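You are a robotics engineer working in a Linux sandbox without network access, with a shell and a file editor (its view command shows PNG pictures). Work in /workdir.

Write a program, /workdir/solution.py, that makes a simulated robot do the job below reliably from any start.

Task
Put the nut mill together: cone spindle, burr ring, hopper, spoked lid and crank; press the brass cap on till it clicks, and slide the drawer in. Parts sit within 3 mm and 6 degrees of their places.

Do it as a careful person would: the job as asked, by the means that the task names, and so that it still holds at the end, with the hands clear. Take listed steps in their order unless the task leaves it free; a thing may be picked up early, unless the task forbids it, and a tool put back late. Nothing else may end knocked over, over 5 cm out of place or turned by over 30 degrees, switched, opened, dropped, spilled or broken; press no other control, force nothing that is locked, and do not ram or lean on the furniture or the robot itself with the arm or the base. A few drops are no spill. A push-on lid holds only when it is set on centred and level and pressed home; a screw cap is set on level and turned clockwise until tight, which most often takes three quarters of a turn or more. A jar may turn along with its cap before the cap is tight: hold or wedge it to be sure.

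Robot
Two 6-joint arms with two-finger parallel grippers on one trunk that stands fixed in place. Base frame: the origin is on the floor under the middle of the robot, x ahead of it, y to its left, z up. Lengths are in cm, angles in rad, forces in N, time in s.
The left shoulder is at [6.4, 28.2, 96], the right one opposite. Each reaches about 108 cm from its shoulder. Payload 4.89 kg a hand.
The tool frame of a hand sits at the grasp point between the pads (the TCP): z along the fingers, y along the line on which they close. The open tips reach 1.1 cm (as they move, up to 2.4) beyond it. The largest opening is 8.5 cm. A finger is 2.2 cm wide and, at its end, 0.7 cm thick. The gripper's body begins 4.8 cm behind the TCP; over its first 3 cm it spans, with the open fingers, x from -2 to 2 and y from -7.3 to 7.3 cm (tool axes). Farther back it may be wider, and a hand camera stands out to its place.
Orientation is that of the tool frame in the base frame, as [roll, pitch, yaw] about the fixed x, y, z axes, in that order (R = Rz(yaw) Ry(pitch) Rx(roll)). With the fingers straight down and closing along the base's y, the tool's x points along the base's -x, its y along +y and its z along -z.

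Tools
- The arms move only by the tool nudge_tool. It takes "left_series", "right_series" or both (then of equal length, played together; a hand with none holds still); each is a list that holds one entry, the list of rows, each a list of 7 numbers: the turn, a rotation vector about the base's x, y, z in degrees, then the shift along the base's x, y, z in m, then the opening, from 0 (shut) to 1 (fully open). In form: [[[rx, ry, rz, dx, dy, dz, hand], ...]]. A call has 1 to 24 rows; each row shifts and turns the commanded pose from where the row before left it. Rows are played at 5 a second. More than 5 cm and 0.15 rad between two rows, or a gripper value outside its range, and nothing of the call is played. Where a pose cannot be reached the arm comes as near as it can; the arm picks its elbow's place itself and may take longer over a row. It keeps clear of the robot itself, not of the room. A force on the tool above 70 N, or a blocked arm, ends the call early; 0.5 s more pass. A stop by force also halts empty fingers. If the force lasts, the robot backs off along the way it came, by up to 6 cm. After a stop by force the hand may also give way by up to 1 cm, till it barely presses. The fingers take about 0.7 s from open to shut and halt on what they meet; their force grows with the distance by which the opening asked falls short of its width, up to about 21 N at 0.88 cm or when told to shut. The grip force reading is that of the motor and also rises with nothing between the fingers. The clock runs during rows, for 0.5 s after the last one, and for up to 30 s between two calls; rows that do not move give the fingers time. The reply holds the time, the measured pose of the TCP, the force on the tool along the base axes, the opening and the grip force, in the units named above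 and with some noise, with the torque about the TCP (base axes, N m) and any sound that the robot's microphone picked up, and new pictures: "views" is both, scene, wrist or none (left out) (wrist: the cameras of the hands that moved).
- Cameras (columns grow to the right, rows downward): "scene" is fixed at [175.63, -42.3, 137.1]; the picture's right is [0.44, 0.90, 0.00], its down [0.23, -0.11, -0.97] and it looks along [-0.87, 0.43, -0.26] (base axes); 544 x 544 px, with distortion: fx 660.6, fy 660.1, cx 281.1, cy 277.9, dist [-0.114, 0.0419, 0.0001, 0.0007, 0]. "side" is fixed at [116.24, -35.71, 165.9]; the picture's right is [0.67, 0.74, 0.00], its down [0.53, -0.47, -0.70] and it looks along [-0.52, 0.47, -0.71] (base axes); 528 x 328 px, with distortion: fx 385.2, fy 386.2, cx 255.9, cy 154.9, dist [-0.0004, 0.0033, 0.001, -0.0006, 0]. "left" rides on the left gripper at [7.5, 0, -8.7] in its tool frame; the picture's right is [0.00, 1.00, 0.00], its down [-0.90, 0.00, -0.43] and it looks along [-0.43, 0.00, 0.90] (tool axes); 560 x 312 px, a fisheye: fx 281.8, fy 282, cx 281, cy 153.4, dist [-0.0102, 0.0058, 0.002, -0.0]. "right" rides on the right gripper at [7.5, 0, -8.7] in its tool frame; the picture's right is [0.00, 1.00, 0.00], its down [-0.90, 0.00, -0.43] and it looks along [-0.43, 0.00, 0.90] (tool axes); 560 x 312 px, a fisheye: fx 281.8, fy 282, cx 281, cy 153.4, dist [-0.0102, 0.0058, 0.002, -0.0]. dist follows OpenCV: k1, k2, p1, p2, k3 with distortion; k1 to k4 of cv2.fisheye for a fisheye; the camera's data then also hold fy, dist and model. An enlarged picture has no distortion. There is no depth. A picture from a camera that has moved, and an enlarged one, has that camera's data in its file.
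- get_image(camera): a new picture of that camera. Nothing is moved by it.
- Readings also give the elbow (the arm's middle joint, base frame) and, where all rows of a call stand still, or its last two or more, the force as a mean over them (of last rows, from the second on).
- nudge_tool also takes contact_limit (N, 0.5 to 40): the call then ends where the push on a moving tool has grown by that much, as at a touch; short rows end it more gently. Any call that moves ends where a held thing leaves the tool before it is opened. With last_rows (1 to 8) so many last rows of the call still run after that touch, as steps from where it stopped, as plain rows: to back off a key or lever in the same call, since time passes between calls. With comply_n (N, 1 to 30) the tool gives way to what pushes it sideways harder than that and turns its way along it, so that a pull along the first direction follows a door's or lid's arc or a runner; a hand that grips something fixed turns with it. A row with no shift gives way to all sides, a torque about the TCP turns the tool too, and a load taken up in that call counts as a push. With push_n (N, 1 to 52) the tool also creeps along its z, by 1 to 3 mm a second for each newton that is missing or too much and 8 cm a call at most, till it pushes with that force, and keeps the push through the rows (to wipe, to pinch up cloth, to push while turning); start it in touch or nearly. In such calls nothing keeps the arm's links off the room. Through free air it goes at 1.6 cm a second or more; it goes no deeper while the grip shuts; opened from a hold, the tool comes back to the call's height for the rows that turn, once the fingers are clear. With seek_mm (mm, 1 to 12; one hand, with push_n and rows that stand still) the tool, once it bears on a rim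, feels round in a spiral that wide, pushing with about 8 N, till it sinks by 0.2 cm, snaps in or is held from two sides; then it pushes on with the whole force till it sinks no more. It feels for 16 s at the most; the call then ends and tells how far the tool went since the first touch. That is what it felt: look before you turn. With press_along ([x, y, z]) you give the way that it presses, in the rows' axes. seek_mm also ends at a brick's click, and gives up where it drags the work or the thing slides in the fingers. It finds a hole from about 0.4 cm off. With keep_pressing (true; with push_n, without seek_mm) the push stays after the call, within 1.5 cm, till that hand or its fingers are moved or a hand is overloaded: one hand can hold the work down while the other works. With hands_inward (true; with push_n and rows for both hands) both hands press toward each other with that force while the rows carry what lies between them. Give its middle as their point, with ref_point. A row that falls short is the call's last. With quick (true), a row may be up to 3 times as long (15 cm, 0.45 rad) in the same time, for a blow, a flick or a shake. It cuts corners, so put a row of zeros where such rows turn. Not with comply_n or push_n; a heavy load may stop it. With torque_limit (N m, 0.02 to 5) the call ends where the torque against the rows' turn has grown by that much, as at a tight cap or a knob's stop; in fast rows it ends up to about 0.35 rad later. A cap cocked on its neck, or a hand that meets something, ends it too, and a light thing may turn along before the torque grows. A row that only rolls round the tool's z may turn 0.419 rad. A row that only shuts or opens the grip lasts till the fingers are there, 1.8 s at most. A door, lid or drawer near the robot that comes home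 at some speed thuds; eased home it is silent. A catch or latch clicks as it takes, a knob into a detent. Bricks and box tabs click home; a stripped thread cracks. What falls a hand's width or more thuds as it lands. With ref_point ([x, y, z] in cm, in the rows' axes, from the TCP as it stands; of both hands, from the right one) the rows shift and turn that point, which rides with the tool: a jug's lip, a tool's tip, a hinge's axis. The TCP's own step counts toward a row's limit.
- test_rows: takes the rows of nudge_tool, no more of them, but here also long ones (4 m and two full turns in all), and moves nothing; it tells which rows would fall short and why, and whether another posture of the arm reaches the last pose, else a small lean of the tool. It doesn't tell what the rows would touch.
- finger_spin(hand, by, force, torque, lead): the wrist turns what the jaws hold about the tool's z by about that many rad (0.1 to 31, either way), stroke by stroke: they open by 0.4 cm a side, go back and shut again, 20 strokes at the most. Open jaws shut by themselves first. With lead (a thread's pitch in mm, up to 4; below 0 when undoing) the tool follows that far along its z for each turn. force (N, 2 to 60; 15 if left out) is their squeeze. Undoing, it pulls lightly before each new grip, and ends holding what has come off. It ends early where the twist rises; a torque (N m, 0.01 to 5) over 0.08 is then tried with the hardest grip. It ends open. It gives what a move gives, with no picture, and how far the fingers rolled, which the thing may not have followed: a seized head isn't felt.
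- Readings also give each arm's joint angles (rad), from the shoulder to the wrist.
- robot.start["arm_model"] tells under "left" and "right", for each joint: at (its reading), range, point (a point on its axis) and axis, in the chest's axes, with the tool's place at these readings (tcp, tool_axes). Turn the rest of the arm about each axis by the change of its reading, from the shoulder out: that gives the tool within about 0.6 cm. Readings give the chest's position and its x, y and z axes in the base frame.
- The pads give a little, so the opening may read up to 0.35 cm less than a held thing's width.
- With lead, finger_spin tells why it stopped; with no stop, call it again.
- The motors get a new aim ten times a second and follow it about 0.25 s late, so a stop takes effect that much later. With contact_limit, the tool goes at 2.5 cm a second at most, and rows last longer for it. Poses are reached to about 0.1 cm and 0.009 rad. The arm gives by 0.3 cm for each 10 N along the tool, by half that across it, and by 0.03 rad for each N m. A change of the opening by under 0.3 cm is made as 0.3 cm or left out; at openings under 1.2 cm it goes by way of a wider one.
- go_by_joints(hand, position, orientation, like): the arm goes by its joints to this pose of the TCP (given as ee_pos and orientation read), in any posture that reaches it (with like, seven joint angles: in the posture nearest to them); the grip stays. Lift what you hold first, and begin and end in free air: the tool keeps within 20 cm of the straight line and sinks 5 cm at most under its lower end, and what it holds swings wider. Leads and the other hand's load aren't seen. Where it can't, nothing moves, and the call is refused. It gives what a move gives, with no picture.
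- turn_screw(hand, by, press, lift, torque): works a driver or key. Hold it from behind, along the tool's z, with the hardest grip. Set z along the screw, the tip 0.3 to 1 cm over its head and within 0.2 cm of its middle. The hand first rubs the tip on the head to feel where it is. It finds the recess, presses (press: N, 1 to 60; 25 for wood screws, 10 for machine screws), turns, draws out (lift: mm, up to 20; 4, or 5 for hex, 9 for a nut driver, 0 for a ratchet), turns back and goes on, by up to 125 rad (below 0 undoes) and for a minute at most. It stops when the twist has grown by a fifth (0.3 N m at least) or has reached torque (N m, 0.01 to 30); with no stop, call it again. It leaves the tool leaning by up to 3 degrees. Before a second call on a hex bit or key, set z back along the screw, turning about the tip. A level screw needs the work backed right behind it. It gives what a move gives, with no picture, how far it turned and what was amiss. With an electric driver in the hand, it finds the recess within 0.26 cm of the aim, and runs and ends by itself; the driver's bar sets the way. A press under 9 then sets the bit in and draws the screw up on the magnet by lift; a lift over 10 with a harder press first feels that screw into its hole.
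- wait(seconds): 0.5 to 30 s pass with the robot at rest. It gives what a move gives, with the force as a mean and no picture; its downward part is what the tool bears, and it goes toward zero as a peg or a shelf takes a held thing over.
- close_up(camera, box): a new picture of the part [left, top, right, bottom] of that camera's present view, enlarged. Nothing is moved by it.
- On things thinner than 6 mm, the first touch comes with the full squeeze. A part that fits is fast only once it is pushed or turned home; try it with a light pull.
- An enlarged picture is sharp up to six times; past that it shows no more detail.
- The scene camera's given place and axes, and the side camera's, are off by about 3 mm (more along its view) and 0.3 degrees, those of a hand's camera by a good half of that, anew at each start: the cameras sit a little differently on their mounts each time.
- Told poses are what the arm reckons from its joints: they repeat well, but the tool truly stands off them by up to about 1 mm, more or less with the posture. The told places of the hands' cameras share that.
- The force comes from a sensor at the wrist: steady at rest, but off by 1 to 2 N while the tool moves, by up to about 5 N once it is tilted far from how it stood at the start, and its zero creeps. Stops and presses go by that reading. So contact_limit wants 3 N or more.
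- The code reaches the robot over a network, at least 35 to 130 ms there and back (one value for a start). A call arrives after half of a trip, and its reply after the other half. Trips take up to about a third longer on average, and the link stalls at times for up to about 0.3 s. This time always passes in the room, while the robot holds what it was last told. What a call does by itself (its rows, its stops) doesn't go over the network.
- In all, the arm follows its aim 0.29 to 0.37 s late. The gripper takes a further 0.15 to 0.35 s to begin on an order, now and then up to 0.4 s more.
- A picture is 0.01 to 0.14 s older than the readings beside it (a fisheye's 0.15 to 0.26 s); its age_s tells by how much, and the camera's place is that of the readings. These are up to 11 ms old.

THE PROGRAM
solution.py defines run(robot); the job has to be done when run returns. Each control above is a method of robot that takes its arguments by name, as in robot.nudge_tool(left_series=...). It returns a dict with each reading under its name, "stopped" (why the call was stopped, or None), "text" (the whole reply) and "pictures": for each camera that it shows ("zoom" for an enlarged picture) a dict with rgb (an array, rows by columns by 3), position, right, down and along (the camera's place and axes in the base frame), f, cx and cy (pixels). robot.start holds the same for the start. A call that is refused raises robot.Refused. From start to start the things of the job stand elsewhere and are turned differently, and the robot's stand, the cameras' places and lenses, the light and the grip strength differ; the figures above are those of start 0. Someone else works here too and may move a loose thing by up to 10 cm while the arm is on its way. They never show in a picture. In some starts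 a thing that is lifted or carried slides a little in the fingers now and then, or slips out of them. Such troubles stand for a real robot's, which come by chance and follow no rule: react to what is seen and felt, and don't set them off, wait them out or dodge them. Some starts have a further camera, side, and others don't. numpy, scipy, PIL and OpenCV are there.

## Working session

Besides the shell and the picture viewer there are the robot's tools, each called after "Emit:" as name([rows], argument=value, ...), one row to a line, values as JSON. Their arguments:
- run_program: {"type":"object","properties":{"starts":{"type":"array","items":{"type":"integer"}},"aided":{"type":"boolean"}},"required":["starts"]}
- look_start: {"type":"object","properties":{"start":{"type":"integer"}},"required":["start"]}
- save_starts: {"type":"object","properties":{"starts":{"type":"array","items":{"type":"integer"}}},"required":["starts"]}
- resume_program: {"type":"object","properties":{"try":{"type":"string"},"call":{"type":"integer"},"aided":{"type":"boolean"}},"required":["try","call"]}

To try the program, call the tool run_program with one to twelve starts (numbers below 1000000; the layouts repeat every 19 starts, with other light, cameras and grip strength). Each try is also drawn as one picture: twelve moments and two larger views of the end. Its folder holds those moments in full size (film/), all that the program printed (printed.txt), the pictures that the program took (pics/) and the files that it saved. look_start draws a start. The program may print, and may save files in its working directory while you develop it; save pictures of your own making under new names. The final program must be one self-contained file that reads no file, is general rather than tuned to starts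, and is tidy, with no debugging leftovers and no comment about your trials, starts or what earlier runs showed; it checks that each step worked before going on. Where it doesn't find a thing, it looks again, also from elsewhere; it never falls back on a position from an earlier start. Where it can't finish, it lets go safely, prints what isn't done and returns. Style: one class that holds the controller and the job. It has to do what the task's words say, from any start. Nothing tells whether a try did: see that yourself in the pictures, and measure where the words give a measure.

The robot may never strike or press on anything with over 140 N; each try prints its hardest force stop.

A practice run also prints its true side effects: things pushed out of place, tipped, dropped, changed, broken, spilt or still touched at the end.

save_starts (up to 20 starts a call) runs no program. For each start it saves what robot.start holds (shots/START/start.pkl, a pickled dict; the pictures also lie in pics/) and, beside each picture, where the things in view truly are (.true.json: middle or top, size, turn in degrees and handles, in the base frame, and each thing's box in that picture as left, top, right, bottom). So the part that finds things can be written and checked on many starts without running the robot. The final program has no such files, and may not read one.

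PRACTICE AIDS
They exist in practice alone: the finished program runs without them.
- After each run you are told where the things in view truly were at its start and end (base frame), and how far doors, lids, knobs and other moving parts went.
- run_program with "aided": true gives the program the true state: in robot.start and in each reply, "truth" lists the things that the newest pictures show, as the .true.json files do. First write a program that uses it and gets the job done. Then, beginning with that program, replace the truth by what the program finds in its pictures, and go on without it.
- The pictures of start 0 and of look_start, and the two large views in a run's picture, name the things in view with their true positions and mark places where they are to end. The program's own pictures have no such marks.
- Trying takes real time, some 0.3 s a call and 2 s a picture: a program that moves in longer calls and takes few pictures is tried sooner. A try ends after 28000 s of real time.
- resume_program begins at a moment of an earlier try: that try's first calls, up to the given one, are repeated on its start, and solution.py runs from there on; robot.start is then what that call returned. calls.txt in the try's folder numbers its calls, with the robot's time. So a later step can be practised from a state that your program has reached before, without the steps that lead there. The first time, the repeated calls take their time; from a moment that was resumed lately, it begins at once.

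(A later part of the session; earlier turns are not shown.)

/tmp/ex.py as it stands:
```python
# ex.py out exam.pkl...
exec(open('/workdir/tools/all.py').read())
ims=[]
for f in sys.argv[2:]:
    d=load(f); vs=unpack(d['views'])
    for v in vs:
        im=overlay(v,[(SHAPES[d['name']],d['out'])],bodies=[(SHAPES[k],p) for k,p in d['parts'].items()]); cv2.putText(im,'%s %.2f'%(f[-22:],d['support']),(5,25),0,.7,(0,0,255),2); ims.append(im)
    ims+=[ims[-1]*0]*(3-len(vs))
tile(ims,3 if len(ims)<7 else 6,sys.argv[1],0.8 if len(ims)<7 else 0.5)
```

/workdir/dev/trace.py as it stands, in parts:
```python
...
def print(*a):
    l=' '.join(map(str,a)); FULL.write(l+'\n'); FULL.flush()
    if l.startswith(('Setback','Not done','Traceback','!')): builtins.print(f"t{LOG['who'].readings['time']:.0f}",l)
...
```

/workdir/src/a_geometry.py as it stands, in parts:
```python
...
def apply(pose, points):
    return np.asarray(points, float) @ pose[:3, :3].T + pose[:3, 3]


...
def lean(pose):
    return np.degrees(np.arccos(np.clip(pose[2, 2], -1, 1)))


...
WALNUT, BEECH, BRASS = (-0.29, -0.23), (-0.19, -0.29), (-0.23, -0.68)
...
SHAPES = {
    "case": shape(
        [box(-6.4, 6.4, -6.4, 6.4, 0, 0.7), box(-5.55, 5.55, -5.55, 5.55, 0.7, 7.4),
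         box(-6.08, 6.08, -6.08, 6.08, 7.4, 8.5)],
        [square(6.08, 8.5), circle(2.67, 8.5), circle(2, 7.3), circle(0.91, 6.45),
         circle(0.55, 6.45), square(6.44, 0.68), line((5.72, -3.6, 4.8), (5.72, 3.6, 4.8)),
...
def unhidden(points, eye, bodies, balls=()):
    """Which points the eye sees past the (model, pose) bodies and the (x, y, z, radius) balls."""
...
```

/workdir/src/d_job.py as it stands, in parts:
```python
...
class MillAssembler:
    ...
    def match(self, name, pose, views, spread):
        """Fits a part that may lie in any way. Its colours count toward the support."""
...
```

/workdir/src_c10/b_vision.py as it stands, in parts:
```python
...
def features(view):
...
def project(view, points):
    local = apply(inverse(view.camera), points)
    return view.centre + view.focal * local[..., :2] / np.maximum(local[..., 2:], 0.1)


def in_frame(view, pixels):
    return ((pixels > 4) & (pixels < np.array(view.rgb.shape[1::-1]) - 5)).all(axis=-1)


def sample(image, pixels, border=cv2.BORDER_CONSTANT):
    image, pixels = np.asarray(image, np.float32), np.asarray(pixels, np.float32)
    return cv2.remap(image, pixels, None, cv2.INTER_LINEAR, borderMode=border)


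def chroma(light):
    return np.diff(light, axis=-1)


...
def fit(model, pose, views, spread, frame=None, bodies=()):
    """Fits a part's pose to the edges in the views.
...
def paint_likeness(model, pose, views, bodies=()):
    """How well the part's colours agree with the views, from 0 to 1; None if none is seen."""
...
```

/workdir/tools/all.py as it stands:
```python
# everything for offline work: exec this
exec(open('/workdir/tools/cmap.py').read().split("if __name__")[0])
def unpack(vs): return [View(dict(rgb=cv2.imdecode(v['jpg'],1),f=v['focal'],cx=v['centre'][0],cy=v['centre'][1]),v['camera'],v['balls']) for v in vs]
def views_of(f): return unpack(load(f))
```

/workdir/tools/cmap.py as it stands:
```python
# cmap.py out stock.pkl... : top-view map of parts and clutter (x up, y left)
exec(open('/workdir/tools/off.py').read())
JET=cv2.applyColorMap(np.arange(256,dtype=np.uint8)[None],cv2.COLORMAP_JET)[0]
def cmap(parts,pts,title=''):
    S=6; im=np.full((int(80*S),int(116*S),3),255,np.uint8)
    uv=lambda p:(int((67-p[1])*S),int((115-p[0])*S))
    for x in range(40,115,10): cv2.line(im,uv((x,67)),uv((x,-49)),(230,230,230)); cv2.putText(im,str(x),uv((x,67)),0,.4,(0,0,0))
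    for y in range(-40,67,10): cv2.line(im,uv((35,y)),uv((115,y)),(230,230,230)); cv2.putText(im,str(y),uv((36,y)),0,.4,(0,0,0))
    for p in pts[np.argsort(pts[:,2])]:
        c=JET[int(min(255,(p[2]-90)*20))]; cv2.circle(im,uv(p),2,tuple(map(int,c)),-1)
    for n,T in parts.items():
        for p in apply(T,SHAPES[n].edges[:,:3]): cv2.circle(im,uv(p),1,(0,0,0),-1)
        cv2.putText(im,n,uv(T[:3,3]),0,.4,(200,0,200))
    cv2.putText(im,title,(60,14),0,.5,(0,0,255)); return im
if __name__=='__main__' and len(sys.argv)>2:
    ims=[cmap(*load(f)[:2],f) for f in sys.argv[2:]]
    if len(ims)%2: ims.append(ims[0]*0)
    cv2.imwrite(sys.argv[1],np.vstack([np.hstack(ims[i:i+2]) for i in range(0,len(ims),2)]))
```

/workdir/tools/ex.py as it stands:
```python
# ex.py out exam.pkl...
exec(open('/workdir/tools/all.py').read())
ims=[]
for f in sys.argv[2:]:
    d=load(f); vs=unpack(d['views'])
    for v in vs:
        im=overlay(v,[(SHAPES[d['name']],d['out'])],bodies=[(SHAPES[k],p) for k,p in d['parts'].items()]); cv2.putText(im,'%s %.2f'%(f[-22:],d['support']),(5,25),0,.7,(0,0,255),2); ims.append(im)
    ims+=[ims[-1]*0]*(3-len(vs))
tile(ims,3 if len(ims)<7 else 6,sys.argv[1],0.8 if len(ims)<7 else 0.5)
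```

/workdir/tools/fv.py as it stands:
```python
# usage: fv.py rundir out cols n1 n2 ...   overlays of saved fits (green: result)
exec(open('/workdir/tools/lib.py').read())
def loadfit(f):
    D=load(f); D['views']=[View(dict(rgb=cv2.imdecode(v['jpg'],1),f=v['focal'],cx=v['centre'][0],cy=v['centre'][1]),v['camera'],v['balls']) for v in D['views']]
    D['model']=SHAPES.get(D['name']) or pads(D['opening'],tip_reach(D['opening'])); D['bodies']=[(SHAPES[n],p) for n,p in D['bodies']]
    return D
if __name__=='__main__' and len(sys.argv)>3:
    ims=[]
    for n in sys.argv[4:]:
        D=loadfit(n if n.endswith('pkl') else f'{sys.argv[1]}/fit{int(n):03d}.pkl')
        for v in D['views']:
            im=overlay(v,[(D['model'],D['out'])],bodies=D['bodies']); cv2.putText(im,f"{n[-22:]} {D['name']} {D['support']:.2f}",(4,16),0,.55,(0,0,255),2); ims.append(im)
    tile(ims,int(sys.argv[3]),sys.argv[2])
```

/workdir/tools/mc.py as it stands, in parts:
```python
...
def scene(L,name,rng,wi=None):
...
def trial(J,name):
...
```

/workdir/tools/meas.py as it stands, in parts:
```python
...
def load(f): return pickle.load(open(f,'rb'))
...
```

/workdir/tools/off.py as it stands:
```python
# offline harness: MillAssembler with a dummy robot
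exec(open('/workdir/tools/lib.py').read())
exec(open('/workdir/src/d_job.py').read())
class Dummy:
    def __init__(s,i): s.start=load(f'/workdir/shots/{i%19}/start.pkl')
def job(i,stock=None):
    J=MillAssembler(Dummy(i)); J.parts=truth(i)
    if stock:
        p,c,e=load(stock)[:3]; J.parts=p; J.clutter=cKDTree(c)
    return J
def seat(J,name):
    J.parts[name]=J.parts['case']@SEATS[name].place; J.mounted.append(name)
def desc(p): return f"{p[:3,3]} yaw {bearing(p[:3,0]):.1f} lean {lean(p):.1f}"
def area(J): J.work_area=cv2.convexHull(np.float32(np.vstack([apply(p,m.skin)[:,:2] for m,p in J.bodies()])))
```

```bash
cd /workdir; R=runs/034_start139; python3 tools/ex.py /tmp/o.png $R/exam1.pkl $R/exam9.pkl $R/exam11.pkl; cat > /tmp/p.py <<'EOF'
exec(open('/workdir/tools/all.py').read())
for k in (1,5,9,10,11):
    d=load(f'runs/034_start139/exam{k}.pkl'); vs=unpack(d['views']); m=SHAPES['cap']; oth=[(SHAPES[n],p) for n,p in d['parts'].items() if n!='cap']
    F=fit(m,d['out'],vs,(0.02,0.02,0.02,0,0,0),None,oth)
    print(k,'score %.2f edge %.2f paint %.2f'%(d['support'],F.support,paint_likeness(m,d['out'],vs,oth)),[round(fit(m,d['out'],[v],(0.1,0.1,0.02,0,0,0),None,oth).support,2) for v in vs],[round(fit(m,d['out'],[v],(0.001,0.001,0.001,0,0,0),None,oth).support,2) for v in vs])
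    for v in vs:
        pts=apply(d['out'],m.paint[:,:3]); seen=unhidden(pts,v.camera[:3,3],[(m,d['out'])]); c=chroma(sample(features(v).light,project(v,pts)[None])[0])[seen]
        print('    ',np.percentile(c,[15,50,85],axis=0).T.ravel(), 'cam',v.camera[:3,3])
EOF
python3 /tmp/p.py
```

```text
1 score 0.55 edge 0.76 paint 0.34 [0.93, 0.96, 0.61] [0.94, 0.95, 0.38]
     [-0.25 -0.24 -0.24 -0.9  -0.89 -0.64] cam [ 97.56  18.42 109.  ]
     [-0.27 -0.27 -0.26 -0.91 -0.9  -0.81] cam [103.5   26.78 108.94]
     [-0.15 -0.1  -0.04 -0.4  -0.2  -0.1 ] cam [100.19   8.9  108.95]
5 score 0.54 edge 0.73 paint 0.34 [0.95, 0.94, 0.64] [0.78, 0.82, 0.61]
     [-0.25 -0.24 -0.24 -0.9  -0.89 -0.64] cam [ 97.47  18.49 109.08]
     [-0.27 -0.26 -0.26 -0.91 -0.89 -0.77] cam [103.48  26.86 109.07]
     [-0.14 -0.09 -0.04 -0.32 -0.16 -0.09] cam [100.12   8.93 109.06]
9 score 0.71 edge 0.90 paint 0.46 [0.97, 0.97, 0.98] [0.78, 0.96, 0.97]
     [-0.25 -0.24 -0.24 -0.9  -0.88 -0.64] cam [ 97.55  18.43 108.96]
     [-0.27 -0.26 -0.26 -0.91 -0.89 -0.81] cam [103.58  26.81 108.95]
     [-0.23 -0.07  0.02 -0.63 -0.52 -0.3 ] cam [100.05   8.79 108.87]
10 score 0.74 edge 0.94 paint 0.47 [0.95, 0.98, 0.95] [0.91, 0.96, 0.92]
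     [-0.25 -0.24 -0.24 -0.88 -0.87 -0.86] cam [ 72.13   4.56 116.94]
     [-0.24 -0.23 -0.22 -0.89 -0.88 -0.62] cam [ 79.62  17.59 109.12]
     [-0.26 -0.25 -0.24 -0.9  -0.89 -0.87] cam [ 69.24  15.49 117.05]
11 score 0.60 edge 0.79 paint 0.41 [0.95, 0.94, 0.98] [0.85, 0.7, 0.84]
     [-0.26 -0.26 -0.25 -0.93 -0.91 -0.89] cam [ 66.48   2.9  116.74]
     [-0.27 -0.27 -0.26 -0.92 -0.91 -0.9 ] cam [ 66.47 -10.84 116.76]
     [-0.27 -0.25 -0.25 -0.91 -0.89 -0.76] cam [ 76.5  -14.41 108.8 ]
```

View /tmp/o.png

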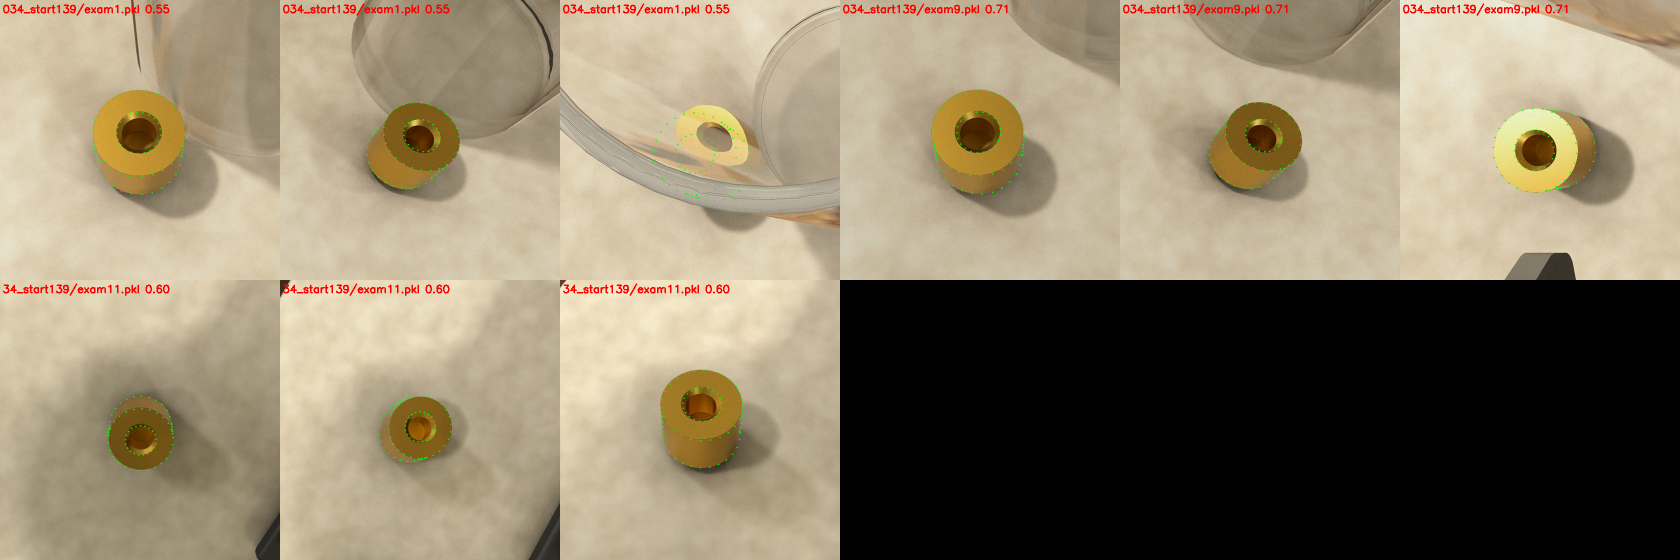

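```bash
cd /workdir; cat tools/cmap.py | head -40; cat > /tmp/p.py <<'EOF'
import sys; sys.argv=['x']
exec(open('/workdir/tools/mc.py').read().split("if __name__=='__main__' and len(sys.argv)>2")[0])
for name in ('cap','ring','hopper'):
  for k in range(4):
    rng=np.random.default_rng(k); L=int(rng.integers(19))
    J=scene(L,name,rng,1); t=time.time()
    c,log=trial(J,name); print(name,k,L,' | '.join(log),'%.0fs'%(time.time()-t))
EOF
timeout 550 python3 -u /tmp/p.py
```

```text
# cmap.py out stock.pkl... : top-view map of parts and clutter (x up, y left)
exec(open('/workdir/tools/off.py').read())
JET=cv2.applyColorMap(np.arange(256,dtype=np.uint8)[None],cv2.COLORMAP_JET)[0]
def cmap(parts,pts,title=''):
    S=6; im=np.full((int(80*S),int(116*S),3),255,np.uint8)
    uv=lambda p:(int((67-p[1])*S),int((115-p[0])*S))
    for x in range(40,115,10): cv2.line(im,uv((x,67)),uv((x,-49)),(230,230,230)); cv2.putText(im,str(x),uv((x,67)),0,.4,(0,0,0))
    for y in range(-40,67,10): cv2.line(im,uv((35,y)),uv((115,y)),(230,230,230)); cv2.putText(im,str(y),uv((36,y)),0,.4,(0,0,0))
    for p in pts[np.argsort(pts[:,2])]:
        c=JET[int(min(255,(p[2]-90)*20))]; cv2.circle(im,uv(p),2,tuple(map(int,c)),-1)
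    for n,T in parts.items():
        for p in apply(T,SHAPES[n].edges[:,:3]): cv2.circle(im,uv(p),1,(0,0,0),-1)
        cv2.putText(im,n,uv(T[:3,3]),0,.4,(200,0,200))
    cv2.putText(im,title,(60,14),0,.5,(0,0,255)); return im
if __name__=='__main__' and len(sys.argv)>2:
    ims=[cmap(*load(f)[:2],f) for f in sys.argv[2:]]
    if len(ims)%2: ims.append(ims[0]*0)
    cv2.imwrite(sys.argv[1],np.vstack([np.hstack(ims[i:i+2]) for i in range(0,len(ims),2)]))
cap 0 16 relay l tilt -30->-30 c 29.0 ->lean 180 | relay l tilt 55->-35 c 12.0 ->lean 90 | relay r tilt -45->45 c 2.9 ->lean 0 | mount l tilt 25->25 c 2.7 ->lean 0 21s
cap 1 8 relay l tilt 30->30 c 34.1 ->lean 180 | relay r tilt 55->-35 c 11.0 ->lean 90 | relay r tilt 0->0 c 12.6 ->lean 90 | relay r tilt -45->45 c 2.9 ->lean 0 | mount r tilt 25->25 c 2.7 ->lean 0 44s
cap 2 15 relay l tilt 55->-35 c 10.0 ->lean 90 | relay l tilt -45->45 c 3.3 ->lean 0 | mount l tilt 25->25 c 2.7 ->lean 0 60s
cap 3 15 relay r tilt 55->-35 c 10.9 ->lean 90 | relay r tilt 0->0 c 12.3 ->lean 90 | relay r tilt -45->45 c 3.5 ->lean 0 | mount r tilt 25->25 c 2.7 ->lean 0 47s
ring 0 16 relay l tilt -0->-0 c 27.7 ->lean 180 | relay r tilt -45->44 c 9.1 ->lean 90 | relay l tilt 45->-45 c 1.2 ->lean 0 | mount l tilt 35->35 c 2.0 ->lean 0 39s
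ring 1 8 relay l tilt 45->-44 c 10.5 ->lean 90 | relay r tilt -31->55 c 2.0 ->lean 0 | mount r tilt 35->35 c 2.0 ->lean 0 50s
ring 2 15 relay r tilt -30->59 c 9.0 ->lean 90 | relay r tilt 45->-45 c 1.1 ->lean 0 | mount r tilt 35->35 c 2.0 ->lean 0 95s
ring 3 15 relay r tilt -45->44 c 8.6 ->lean 90 | relay r tilt 60->-30 c 1.1 ->lean 0 | mount r tilt 35->35 c 2.0 ->lean 0 67s
hopper 0 16 relay l tilt -45->-45 c 26.4 ->lean 180 | relay r tilt -65->49 c 10.0 ->lean 66 | relay r tilt 34->-30 c 1.0 ->lean 0 | mount l tilt 25->25 c 3.0 ->lean 0 78s
```

```bash
cd /workdir; ls runs/*/exam*.pkl | wc -l; cat > /tmp/p.py <<'EOF'
import glob
exec(open('/workdir/tools/all.py').read())
R=[]
for f in sorted(glob.glob('runs/*/exam*.pkl')):
    d=load(f)
    if 'views' not in d or not d['views']: continue
    vs=unpack(d['views']); n=d['name']; m=SHAPES[n]; oth=[(SHAPES[k],p) for k,p in d['parts'].items() if k!=n]
    F=fit(m,d['out'],vs,(0.02,0.02,0.02,0,0,0),None,oth)
    each=[fit(m,d['out'],[v],(0.06,0.06,0.06,0,0,0),None,oth).support for v in vs]
    pa=[paint_likeness(m,d['out'],[v],oth) or 0 for v in vs]
    print(f[5:],n,'lean %.0f score %.2f edge %.2f'%(lean(d['out']),d['support'],F.support),np.array(each),np.array(pa))
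    R.append((f,n,d['support'],F.support,each,pa))
pickle.dump(R,open('/tmp/R.pkl','wb'))
EOF
timeout 550 python3 -u /tmp/p.py
```

```text
282Traceback (most recent call last):
  File "/tmp/p.py", line 8, in <module>
    F=fit(m,d['out'],vs,(0.02,0.02,0.02,0,0,0),None,oth)
            ~^^^^^^^
KeyError: 'out'
```

```bash
cd /workdir; sed -i "s/if 'views' not in d or/if 'out' not in d or/" /tmp/p.py; timeout 570 python3 -u /tmp/p.py > /tmp/ex.txt; wc -l /tmp/ex.txt; sort -k2,2 -k6,6n /tmp/ex.txt | awk '$6>0.36' | cut -c1-130
```

```text
261 /tmp/ex.txt
034_start139/exam5.pkl cap lean 179 score 0.54 edge 0.73 [0.93 0.94 0.63] [0.46 0.5  0.03]
034_start139/exam1.pkl cap lean 180 score 0.55 edge 0.76 [0.95 0.96 0.59] [0.47 0.48 0.05]
034_start139/exam11.pkl cap lean 178 score 0.60 edge 0.79 [0.95 0.94 0.98] [0.38 0.35 0.49]
026_start36/exam4.pkl cap lean 86 score 0.67 edge 0.85 [0.99 0.96 0.96] [0.55 0.45 0.43]
025_start33/exam2.pkl cap lean 90 score 0.68 edge 0.88 [1.   0.99 0.97] [0.38 0.46 0.43]
022_start29/exam3.pkl cap lean 0 score 0.69 edge 0.81 [0.92 0.94 0.98] [0.6  0.64 0.63]
034_start139/exam9.pkl cap lean 179 score 0.71 edge 0.90 [0.96 0.97 0.98] [0.48 0.5  0.41]
026_start36/exam5.pkl cap lean 0 score 0.74 edge 0.85 [0.98 0.92 0.91] [0.67 0.69 0.62]
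034_start139/exam10.pkl cap lean 180 score 0.74 edge 0.94 [0.95 0.96 0.95] [0.48 0.49 0.44]
022_start29/exam2.pkl cap lean 90 score 0.76 edge 0.93 [0.97 0.99 0.99] [0.46 0.64 0.56]
025_start33/exam3.pkl cap lean 0 score 0.76 edge 0.95 [0.92 0.98 0.94] [0.51 0.54 0.47]
033_start125/exam1.pkl cap lean 0 score 0.78 edge 0.97 [0.99 1.   0.94] [0.54 0.55 0.42]
025_start36/exam8.pkl cap lean 90 score 0.82 edge 0.98 [0.98 1.   0.97] [0.55 0.63 0.58]
025_start36/exam9.pkl cap lean 0 score 0.82 edge 0.94 [0.96 0.94 0.93] [0.67 0.7  0.66]
027_start103/exam4.pkl crank lean 81 score 0.37 edge 0.32 [0.22 0.38 0.42] [0.81 0.8  0.78]
027_start103/exam5.pkl crank lean 81 score 0.37 edge 0.32 [0.22 0.31 0.51] [0.74 0.41 0.57]
027_start103/exam7.pkl crank lean 80 score 0.41 edge 0.35 [0.45 0.29 0.42] [0.74 0.76 0.76]
027_start103/exam6.pkl crank lean 75 score 0.55 edge 0.40 [0.31 0.46 0.41] [0.78 0.82 0.85]
029_start116/exam1.pkl crank lean 2 score 0.70 edge 0.72 [0.89 0.74 0.81] [0.96 0.96 0.91]
034_start133/exam1.pkl crank lean 1 score 0.74 edge 0.77 [0.87 0.86 0.85] [0.86 0.92 0.88]
024_start32/exam6.pkl crank lean 1 score 0.75 edge 0.73 [0.9  0.86 0.85] [0.9  0.91 0.95]
030_start101/exam1.pkl crank lean 1 score 0.77 edge 0.79 [0.85 0.87 0.9 ] [0.97 0.96 0.95]
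034_start133/exam2.pkl crank lean 1 score 0.77 edge 0.80 [0.84 0.88 0.82] [0.87 0.92 0.92]
030_start105/exam2.pkl crank lean 74 score 0.78 edge 0.83 [0.87 0.94 0.89] [0.84 0.87 0.87]
033_start129/exam1.pkl crank lean 1 score 0.78 edge 0.81 [0.79 0.94 0.74] [0.96 0.98 0.78]
027_start103/exam2.pkl crank lean 75 score 0.79 edge 0.83 [0.87 0.91 0.91] [0.9  0.94 0.94]
032_start105/exam5.pkl crank lean 1 score 0.80 edge 0.82 [0.86 0.92 0.91] [0.96 0.97 0.9 ]
032_start105/exam3.pkl crank lean 0 score 0.81 edge 0.83 [0.83 0.93 0.89] [0.97 0.91 0.97]
033_start126/exam1.pkl crank lean 1 score 0.81 edge 0.82 [0.88 0.8  0.9 ] [0.97 0.98 0.98]
027_start103/exam1.pkl crank lean 1 score 0.82 edge 0.82 [0.79 0.88 0.83] [0.8 0.7 0.8]
033_start126/exam2.pkl crank lean 1 score 0.82 edge 0.83 [0.89 0.85 0.86] [0.97 0.98 0.98]
027_start103/exam3.pkl crank lean 1 score 0.83 edge 0.82 [0.9  0.79 0.94] [0.84 0.86 0.83]
030_start105/exam3.pkl crank lean 76 score 0.83 edge 0.87 [0.96 0.86 0.87] [0.88 0.9  0.89]
030_start122/exam1.pkl crank lean 1 score 0.83 edge 0.86 [0.86 0.9  0.89] [0.91 0.89 0.94]
032_start105/exam2.pkl crank lean 1 score 0.84 edge 0.85 [0.9  0.99 0.86] [0.95 0.97 0.94]
032_start105/exam4.pkl crank lean 1 score 0.84 edge 0.86 [0.92 1.   0.87] [0.95 0.96 0.93]
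029_start116/exam2.pkl drawer lean 0 score 0.75 edge 0.76 [0.96 0.91 0.92] [0.95 0.92 0.92]
029_start101/exam20.pkl drawer lean 0 score 0.79 edge 0.81 [0.95 0.97 0.94] [0.93 0.95 0.94]
029_start101/exam5.pkl drawer lean 1 score 0.79 edge 0.84 [0.96 0.93 0.92] [0.82 0.82 0.84]
029_start101/exam14.pkl drawer lean 1 score 0.80 edge 0.84 [0.93 0.96 0.87] [0.83 0.84 0.88]
023_start37/exam1.pkl drawer lean 1 score 0.82 edge 0.85 [0.91 0.97 0.89] [0.85 0.86 0.84]
029_start101/exam15.pkl drawer lean 0 score 0.82 edge 0.87 [0.9  0.95 0.9 ] [0.83 0.8  0.82]
029_start101/exam10.pkl drawer lean 0 score 0.83 edge 0.89 [0.94 0.94 0.91] [0.86 0.8  0.82]
029_start101/exam19.pkl drawer lean 1 score 0.83 edge 0.87 [0.93 0.91 0.9 ] [0.87 0.8  0.83]
029_start101/exam2.pkl drawer lean 1 score 0.83 edge 0.83 [0.97 0.88 0.91] [0.95 0.96 0.96]
029_start101/exam13.pkl drawer lean 0 score 0.84 edge 0.86 [0.88 0.95 0.92] [0.92 0.94 0.96]
029_start101/exam21.pkl drawer lean 1 score 0.84 edge 0.87 [0.97 0.88 0.88] [0.82 0.9  0.83]
029_start101/exam7.pkl drawer lean 0 score 0.84 edge 0.90 [0.92 0.94 0.86] [0.84 0.8  0.82]
030_start122/exam2.pkl drawer lean 0 score 0.84 edge 0.87 [0.89 0.92 0.93] [0.83 0.89 0.85]
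029_start101/exam18.pkl drawer lean 1 score 0.85 edge 0.86 [0.95 0.95 0.9 ] [0.94 0.94 0.93]
029_start101/exam9.pkl drawer lean 1 score 0.85 edge 0.88 [0.91 0.92 0.9 ] [0.86 0.84 0.82]
029_start101/exam16.pkl drawer lean 0 score 0.86 edge 0.90 [0.92 0.91 0.94] [0.85 0.83 0.81]
029_start101/exam17.pkl drawer lean 0 score 0.86 edge 0.91 [0.96 0.91 0.96] [0.79 0.88 0.82]
029_start101/exam22.pkl drawer lean 0 score 0.86 edge 0.88 [0.94 0.98 0.89] [0.88 0.86 0.84]
029_start101/exam6.pkl drawer lean 0 score 0.86 edge 0.91 [0.94 0.93 0.89] [0.84 0.79 0.85]
022_start28/exam3.pkl drawer lean 0 score 0.88 edge 0.89 [0.95 0.94 0.88] [0.92 0.94 0.91]
022_start29/exam4.pkl drawer lean 0 score 0.88 edge 0.90 [0.97 0.87 0.94] [0.9  0.95 0.94]
028_start112/exam1.pkl drawer lean 1 score 0.89 edge 0.92 [0.91 0.92 0.96] [0.84 0.86 0.9 ]
029_start101/exam12.pkl drawer lean 0 score 0.89 edge 0.90 [0.97 0.96 0.93] [0.93 0.93 0.96]
029_start101/exam8.pkl drawer lean 0 score 0.89 edge 0.93 [0.92 0.97 0.94] [0.82 0.83 0.89]
029_start101/exam3.pkl drawer lean 1 score 0.90 edge 0.91 [0.95 0.95 0.92] [0.93 0.93 0.95]
029_start101/exam4.pkl drawer lean 0 score 0.90 edge 0.91 [0.93 0.95 0.93] [0.92 0.94 0.96]
029_start101/exam1.pkl drawer lean 0 score 0.92 edge 0.93 [0.96 0.96 0.95] [0.93 0.92 0.95]
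029_start101/exam11.pkl drawer lean 1 score 0.92 edge 0.93 [0.95 0.94 0.95] [0.96 0.93 0.96]
022_start28/exam1.pkl hopper lean 66 score 0.77 edge 0.87 [0.89 0.86 0.91] [0.75 0.75 0.69]
022_start23/exam1.pkl hopper lean 0 score 0.84 edge 0.86 [0.92 0.93 0.87] [0.92 0.94 0.94]
028_start111/exam1.pkl hopper lean 0 score 0.85 edge 0.89 [0.89 0.93 0.91] [0.9  0.91 0.91]
026_start36/exam3.pkl hopper lean 0 score 0.86 edge 0.88 [0.91 0.93 0.92] [0.94 0.96 0.97]
022_start28/exam2.pkl hopper lean 0 score 0.87 edge 0.89 [0.89 0.91 0.92] [0.94 0.96 0.93]
027_start108/exam1.pkl hopper lean 0 score 0.87 edge 0.90 [0.91 0.9  0.91] [0.92 0.9  0.92]
021_start1/exam1.pkl lid lean 1 score 0.72 edge 0.76 [0.92 0.93 0.93] [0.91 0.87 0.87]
027_start106/exam1.pkl lid lean 0 score 0.89 edge 0.89 [0.95 0.96 0.93] [1. 1. 1.]
034_start140/exam1.pkl lid lean 0 score 0.89 edge 0.94 [0.92 0.94 0.95] [0.86 0.88 0.88]
021_start6/exam2.pkl lid lean 0 score 0.91 edge 0.91 [0.95 0.93 0.94] [0.99 1.   1.  ]
022_start31/exam1.pkl lid lean 0 score 0.93 edge 0.94 [0.95 0.92 0.94] [0.99 0.99 0.99]
022_start29/exam1.pkl lid lean 0 score 0.94 edge 0.95 [0.93 0.96 0.95] [1.   0.99 1.  ]
030_start105/exam1.pkl lid lean 0 score 0.94 edge 0.94 [0.91 0.95 0.96] [1.   0.99 1.  ]
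029_start105/exam7.pkl ring lean 2 score 0.38 edge 0.44 [0.33 0.67 0.37] [0.55 0.73 0.56]
029_start105/exam8.pkl ring lean 89 score 0.44 edge 0.44 [0.41 0.18 0.73] [0.91 0.91 0.95]
029_start105/exam3.pkl ring lean 82 score 0.58 edge 0.64 [0.46 0.92 0.51] [0.81 0.7  0.  ]
029_start109/exam1.pkl ring lean 0 score 0.79 edge 0.82 [0.96 0.9  0.89] [0.92 0.89 0.92]
033_start105/exam1.pkl ring lean 0 score 0.86 edge 0.86 [0.98 0.97 0.92] [1.   0.99 1.  ]
022_start30/exam2.pkl ring lean 0 score 0.87 edge 0.87 [0.98 0.91 0.94] [1. 1. 1.]
021_start6/exam1.pkl ring lean 1 score 0.88 edge 0.88 [0.97 0.9  0.89] [1.   0.99 1.  ]
029_start114/exam1.pkl ring lean 0 score 0.89 edge 0.90 [0.93 0.92 0.96] [0.97 0.98 0.98]
028_start113/exam1.pkl ring lean 0 score 0.90 edge 0.91 [0.96 0.93 0.92] [0.97 0.97 0.98]
034_start136/exam1.pkl ring lean 0 score 0.90 edge 0.91 [0.95 0.93 0.95] [0.98 1.   1.  ]
022_start30/exam1.pkl ring lean 0 score 0.93 edge 0.94 [0.95 0.96 0.96] [0.96 0.96 0.95]
024_start16/exam5.pkl spindle lean 98 score 0.37 edge 0.38 [0.43 0.32 0.41] [0.99 0.92 0.98]
024_start16/exam7.pkl spindle lean 97 score 0.37 edge 0.39 [0.37 0.33 0.37] [0.91 0.88 0.92]
024_start33/exam27.pkl spindle lean 95 score 0.37 edge 0.39 [0.49 0.36 0.36] [0.87 0.82 0.87]
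024_start36/exam3.pkl spindle lean 95 score 0.37 edge 0.39 [0.41 0.38 0.4 ] [0.92 0.91 0.92]
024_start36/exam7.pkl spindle lean 97 score 0.37 edge 0.38 [0.4  0.45 0.3 ] [0.98 0.98 0.96]
025_start32/exam1.pkl spindle lean 86 score 0.37 edge 0.37 [0.41 0.36] [0.96 0.97]
026_start32/exam12.pkl spindle lean 77 score 0.37 edge 0.40 [0.4  0.41] [0.84 0.87]
026_start32/exam17.pkl spindle lean 36 score 0.37 edge 0.40 [0.38 0.38 0.46] [0.86 0.94 0.85]
026_start32/exam19.pkl spindle lean 31 score 0.37 edge 0.38 [0.48 0.28 0.44] [0.99 0.96 0.97]
026_start32/exam9.pkl spindle lean 36 score 0.37 edge 0.38 [0.6 0.3 0.4] [0.92 0.91 0.94]
024_start16/exam1.pkl spindle lean 98 score 0.38 edge 0.38 [0.43 0.34 0.43] [0.99 0.93 0.98]
024_start16/exam13.pkl spindle lean 98 score 0.38 edge 0.39 [0.43 0.31 0.44] [0.99 0.93 0.98]
024_start16/exam17.pkl spindle lean 98 score 0.38 edge 0.39 [0.44 0.42 0.32] [0.99 0.98 0.92]
024_start16/exam19.pkl spindle lean 96 score 0.38 edge 0.39 [0.38 0.41] [0.99 0.97]
024_start16/exam6.pkl spindle lean 96 score 0.38 edge 0.40 [0.35 0.51] [0.99 0.81]
025_start16/exam2.pkl spindle lean 99 score 0.38 edge 0.38 [0.41 0.33 0.47] [0.98 0.99 1.  ]
025_start32/exam20.pkl spindle lean 0 score 0.38 edge 0.47 [0.48 0.46 0.54] [0.88 0.1  0.  ]
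026_start32/exam1.pkl spindle lean 0 score 0.38 edge 0.38 [0.44 0.32] [0.94 0.98]
026_start32/exam2.pkl spindle lean 37 score 0.38 edge 0.39 [0.43 0.32 0.56] [0.95 0.94 0.92]
024_start16/exam27.pkl spindle lean 94 score 0.39 edge 0.40 [0.38 0.49] [0.98 0.89]
024_start32/exam2.pkl spindle lean 97 score 0.39 edge 0.42 [0.57 0.33] [0.82 0.8 ]
024_start33/exam19.pkl spindle lean 99 score 0.39 edge 0.41 [0.44 0.43 0.39] [0.9  0.89 0.91]
024_start36/exam6.pkl spindle lean 95 score 0.39 edge 0.41 [0.38 0.42 0.41] [0.91 0.91 0.93]
025_start32/exam2.pkl spindle lean 95 score 0.39 edge 0.40 [0.4  0.41 0.4 ] [0.96 0.95 0.96]
025_start32/exam21.pkl spindle lean 95 score 0.39 edge 0.40 [0.37 0.41 0.47] [0.98 0.98 0.96]
024_start16/exam18.pkl spindle lean 95 score 0.40 edge 0.41 [0.49 0.36] [0.97 0.99]
024_start33/exam20.pkl spindle lean 97 score 0.40 edge 0.41 [0.5  0.42 0.37] [0.94 0.94 0.92]
024_start36/exam11.pkl spindle lean 98 score 0.40 edge 0.41 [0.42 0.46 0.38] [0.98 0.99 0.97]
025_start32/exam13.pkl spindle lean 93 score 0.40 edge 0.41 [0.34 0.41 0.46] [0.98 0.98 0.96]
025_start32/exam16.pkl spindle lean 1 score 0.40 edge 0.48 [0.51 0.48 0.55] [1.   0.   0.96]
025_start32/exam25.pkl spindle lean 94 score 0.40 edge 0.40 [0.35 0.4  0.48] [0.99 0.98 0.96]
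026_start16/exam4.pkl spindle lean 96 score 0.40 edge 0.39 [0.38 0.39 0.43] [0.96 0.99 0.97]
026_start32/exam13.pkl spindle lean 38 score 0.41 edge 0.43 [0.42 0.37 0.56] [0.93 0.93 0.9 ]
024_start16/exam21.pkl spindle lean 96 score 0.42 edge 0.42 [0.4 0.5] [0.99 0.98]
024_start32/exam4.pkl spindle lean 102 score 0.42 edge 0.42 [0.48 0.45 0.47] [0.97 0.96 0.97]
024_start33/exam15.pkl spindle lean 97 score 0.42 edge 0.44 [0.5  0.44 0.36] [0.93 0.93 0.92]
025_start32/exam17.pkl spindle lean 95 score 0.42 edge 0.44 [0.51 0.41 0.44] [0.91 0.88 0.83]
025_start32/exam27.pkl spindle lean 1 score 0.42 edge 0.43 [0.46 0.45 0.55] [0.98 0.   0.  ]
026_start16/exam6.pkl spindle lean 93 score 0.42 edge 0.42 [0.52 0.29 0.49] [0.97 0.98 0.98]
024_start16/exam2.pkl spindle lean 96 score 0.43 edge 0.43 [0.36 0.52] [0.99 0.96]
024_start16/exam9.pkl spindle lean 96 score 0.43 edge 0.43 [0.4  0.46] [0.99 0.95]
025_start32/exam19.pkl spindle lean 97 score 0.43 edge 0.44 [0.53 0.46 0.41] [0.97 0.97 0.96]
024_start16/exam25.pkl spindle lean 96 score 0.44 edge 0.46 [0.41 0.47] [0.98 0.94]
024_start16/exam22.pkl spindle lean 95 score 0.45 edge 0.46 [0.44 0.48] [0.91 0.98]
024_start36/exam1.pkl spindle lean 96 score 0.45 edge 0.50 [0.52 0.6  0.43] [0.74 0.75 0.79]
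024_start36/exam10.pkl spindle lean 96 score 0.45 edge 0.50 [0.5  0.51 0.49] [0.74 0.78 0.75]
025_start32/exam23.pkl spindle lean 0 score 0.45 edge 0.45 [0.46 0.49 0.54] [0.94 0.96 0.  ]
024_start16/exam14.pkl spindle lean 97 score 0.47 edge 0.47 [0.42 0.55] [0.99 0.96]
024_start16/exam26.pkl spindle lean 105 score 0.47 edge 0.49 [0.54 0.48] [0.87 0.95]
024_start36/exam14.pkl spindle lean 96 score 0.47 edge 0.52 [0.54 0.52 0.5 ] [0.76 0.77 0.75]
024_start36/exam5.pkl spindle lean 97 score 0.47 edge 0.53 [0.55 0.57 0.47] [0.77 0.67 0.75]
025_start32/exam10.pkl spindle lean 2 score 0.47 edge 0.49 [0.52 0.51 0.44] [0.99 0.   0.  ]
025_start36/exam5.pkl spindle lean 95 score 0.51 edge 0.53 [0.65 0.46 0.5 ] [0.88 0.88 0.86]
024_start16/exam10.pkl spindle lean 94 score 0.52 edge 0.53 [0.56 0.49] [0.92 0.98]
024_start16/exam8.pkl spindle lean 98 score 0.56 edge 0.93 [0.93 0.   0.  ] [0 0 0]
026_start16/exam3.pkl spindle lean 93 score 0.56 edge 0.57 [0.67 0.65 0.55] [0.98 0.91 0.98]
024_start16/exam20.pkl spindle lean 97 score 0.59 edge 0.99 [0.99 0.   0.  ] [0 0 0]
024_start16/exam28.pkl spindle lean 98 score 0.59 edge 0.98 [0.98 0.   0.  ] [0 0 0]
024_start16/exam16.pkl spindle lean 98 score 0.60 edge 0.69 [0.   0.   0.71] [0 0 0]
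025_start16/exam8.pkl spindle lean 100 score 0.61 edge 0.64 [0.66 0.66 0.59] [0.9  0.91 0.9 ]
025_start36/exam6.pkl spindle lean 97 score 0.66 edge 0.68 [0.72 0.69 0.84] [0.95 0.95 0.91]
024_start36/exam13.pkl spindle lean 97 score 0.68 edge 0.70 [0.73 0.81 0.77] [0.95 0.94 0.96]
024_start36/exam9.pkl spindle lean 97 score 0.69 edge 0.71 [0.74 0.84 0.75] [0.94 0.95 0.96]
025_start16/exam7.pkl spindle lean 97 score 0.69 edge 0.71 [0.7  0.81 0.7 ] [0.94 0.95 0.96]
026_start16/exam8.pkl spindle lean 97 score 0.69 edge 0.70 [0.79 0.69 0.74] [0.97 0.98 0.98]
026_start16/exam9.pkl spindle lean 96 score 0.70 edge 0.70 [0.68 0.77 0.73] [0.98 0.91 0.98]
025_start16/exam4.pkl spindle lean 97 score 0.71 edge 0.72 [0.76 0.82 0.82] [0.98 0.98 0.95]
024_start32/exam1.pkl spindle lean 96 score 0.72 edge 0.73 [0.81 0.81 0.82] [0.94 0.95 0.96]
024_start32/exam5.pkl spindle lean 96 score 0.72 edge 0.75 [0.73 0.81 0.73] [0.94 0.82 0.94]
025_start16/exam14.pkl spindle lean 96 score 0.72 edge 0.74 [0.78 0.77 0.78] [0.95 0.94 0.94]
026_start16/exam7.pkl spindle lean 96 score 0.72 edge 0.72 [0.77 0.71 0.73] [0.97 0.98 0.98]
029_start105/exam1.pkl spindle lean 105 score 0.72 edge 0.76 [0.8  0.79 0.75] [0.81 0.85 0.86]
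025_start16/exam1.pkl spindle lean 97 score 0.73 edge 0.75 [0.75 0.75 0.83] [0.97 0.96 0.96]
025_start16/exam12.pkl spindle lean 97 score 0.73 edge 0.75 [0.73 0.73 0.8 ] [0.95 0.94 0.95]
025_start16/exam13.pkl spindle lean 96 score 0.73 edge 0.75 [0.76 0.74 0.76] [0.95 0.94 0.95]
025_start16/exam3.pkl spindle lean 96 score 0.73 edge 0.74 [0.78 0.76 0.69] [0.97 0.96 0.95]
025_start36/exam7.pkl spindle lean 96 score 0.74 edge 0.76 [0.72 0.8  0.78] [0.97 0.97 0.97]
026_start36/exam2.pkl spindle lean 96 score 0.74 edge 0.75 [0.76 0.82 0.73] [0.97 0.96 0.97]
029_start105/exam2.pkl spindle lean 96 score 0.74 edge 0.76 [0.8  0.78 0.79] [0.95 0.94 0.95]
025_start36/exam1.pkl spindle lean 97 score 0.75 edge 0.75 [0.73 0.84 0.72] [0.97 0.96 0.96]
026_start36/exam1.pkl spindle lean 96 score 0.75 edge 0.76 [0.78 0.79 0.76] [0.97 0.97 0.96]
024_start36/exam19.pkl spindle lean 96 score 0.76 edge 0.77 [0.8  0.82 0.8 ] [0.96 0.97 0.96]
025_start36/exam3.pkl spindle lean 97 score 0.76 edge 0.76 [0.81 0.72 0.74] [0.97 0.98 0.97]
025_start36/exam4.pkl spindle lean 97 score 0.76 edge 0.77 [0.79 0.73 0.78] [0.97 0.98 0.97]
026_start16/exam1.pkl spindle lean 96 score 0.76 edge 0.78 [0.8  0.73 0.8 ] [0.96 0.94 0.97]
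024_start36/exam17.pkl spindle lean 97 score 0.77 edge 0.78 [0.78 0.83 0.8 ] [0.96 0.97 0.96]
026_start16/exam2.pkl spindle lean 97 score 0.77 edge 0.77 [0.77 0.79 0.82] [0.96 0.96 0.97]
025_start16/exam6.pkl spindle lean 96 score 0.78 edge 0.79 [0.84 0.85 0.8 ] [0.98 0.96 0.97]
024_start36/exam18.pkl spindle lean 97 score 0.79 edge 0.80 [0.81 0.83 0.82] [0.96 0.97 0.95]
025_start33/exam1.pkl spindle lean 0 score 0.84 edge 0.91 [0.86 0.93 0.93] [0.82 0.8  0.82]
```

```bash
cd /workdir; cat > /tmp/p.py <<'EOF'
import glob,re,sys
sys.argv=['x']
exec(open('/workdir/tools/fv.py').read().split("if __name__")[0])
def cols(D,sel=None):
    m=D['model']; v=D['views'][0]; P=m.paint if sel is None else m.paint[sel(m.paint)]
    pts=apply(D['out'],P[:,:3]); px=project(v,pts); seen=unhidden(pts,v.camera[:3,3],[(m,D['out']),*D['bodies']],v.balls)&in_frame(v,px)
    return chroma(sample(features(v).light,px[None])[0])[seen]
for part in ('cap','case','drawer'):
  A=[]
  for run in sorted(glob.glob('runs/03[034]_*')):
    L=[l for l in open(run+'/log.txt') if re.match(r'\s*fit\d+ '+part,l)]
    if not L: continue
    D=loadfit(f"{run}/fit{int(re.match(r'\s*fit(\d+)',L[0]).group(1)):03d}.pkl")
    c=cols(D,lambda P:np.isclose(P[:,4],BRASS[1]))
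    if len(c): A.append(np.median(c,axis=0))
  A=np.array(A); print(part,len(A),np.percentile(A,[0,15,50,85,100],axis=0).T)
EOF
timeout 570 python3 -u /tmp/p.py; grep -n "colour_likeness\|paint" src/b_vision.py
```

```text
cap 26 [[-0.32 -0.3  -0.27 -0.23 -0.2 ]
 [-0.89 -0.89 -0.86 -0.83 -0.79]]
case 7 [[-0.28 -0.28 -0.26 -0.18 -0.11]
 [-0.77 -0.72 -0.65 -0.58 -0.28]]
drawer 25 [[-0.33 -0.3  -0.27 -0.23 -0.13]
 [-0.9  -0.87 -0.82 -0.79 -0.73]]
55:def colour_likeness(found, wanted):
166:def paint_likeness(model, pose, views, bodies=()):
168:    points, found = apply(pose, model.paint[:, :3]), []
174:        found += list(colour_likeness(colours, model.paint[:, 3:])[seen])
235:    paint = model.paint[unhidden(apply(rest, model.paint[:, :3]), overhead, [(model, rest)])]
236:    edges, paint = edges[::1 + len(edges) // 110], paint[::1 + len(paint) // 24]
246:        return np.pad(np.int8(100 * colour_likeness(layer(height).colours, np.float32(wanted))), pad)
258:        for point, wanted in zip(apply(pose, paint[:, :3]), paint[:, 3:]):
260:        score = form / len(edges) * (20 + 0.8 * colour / len(paint))
```

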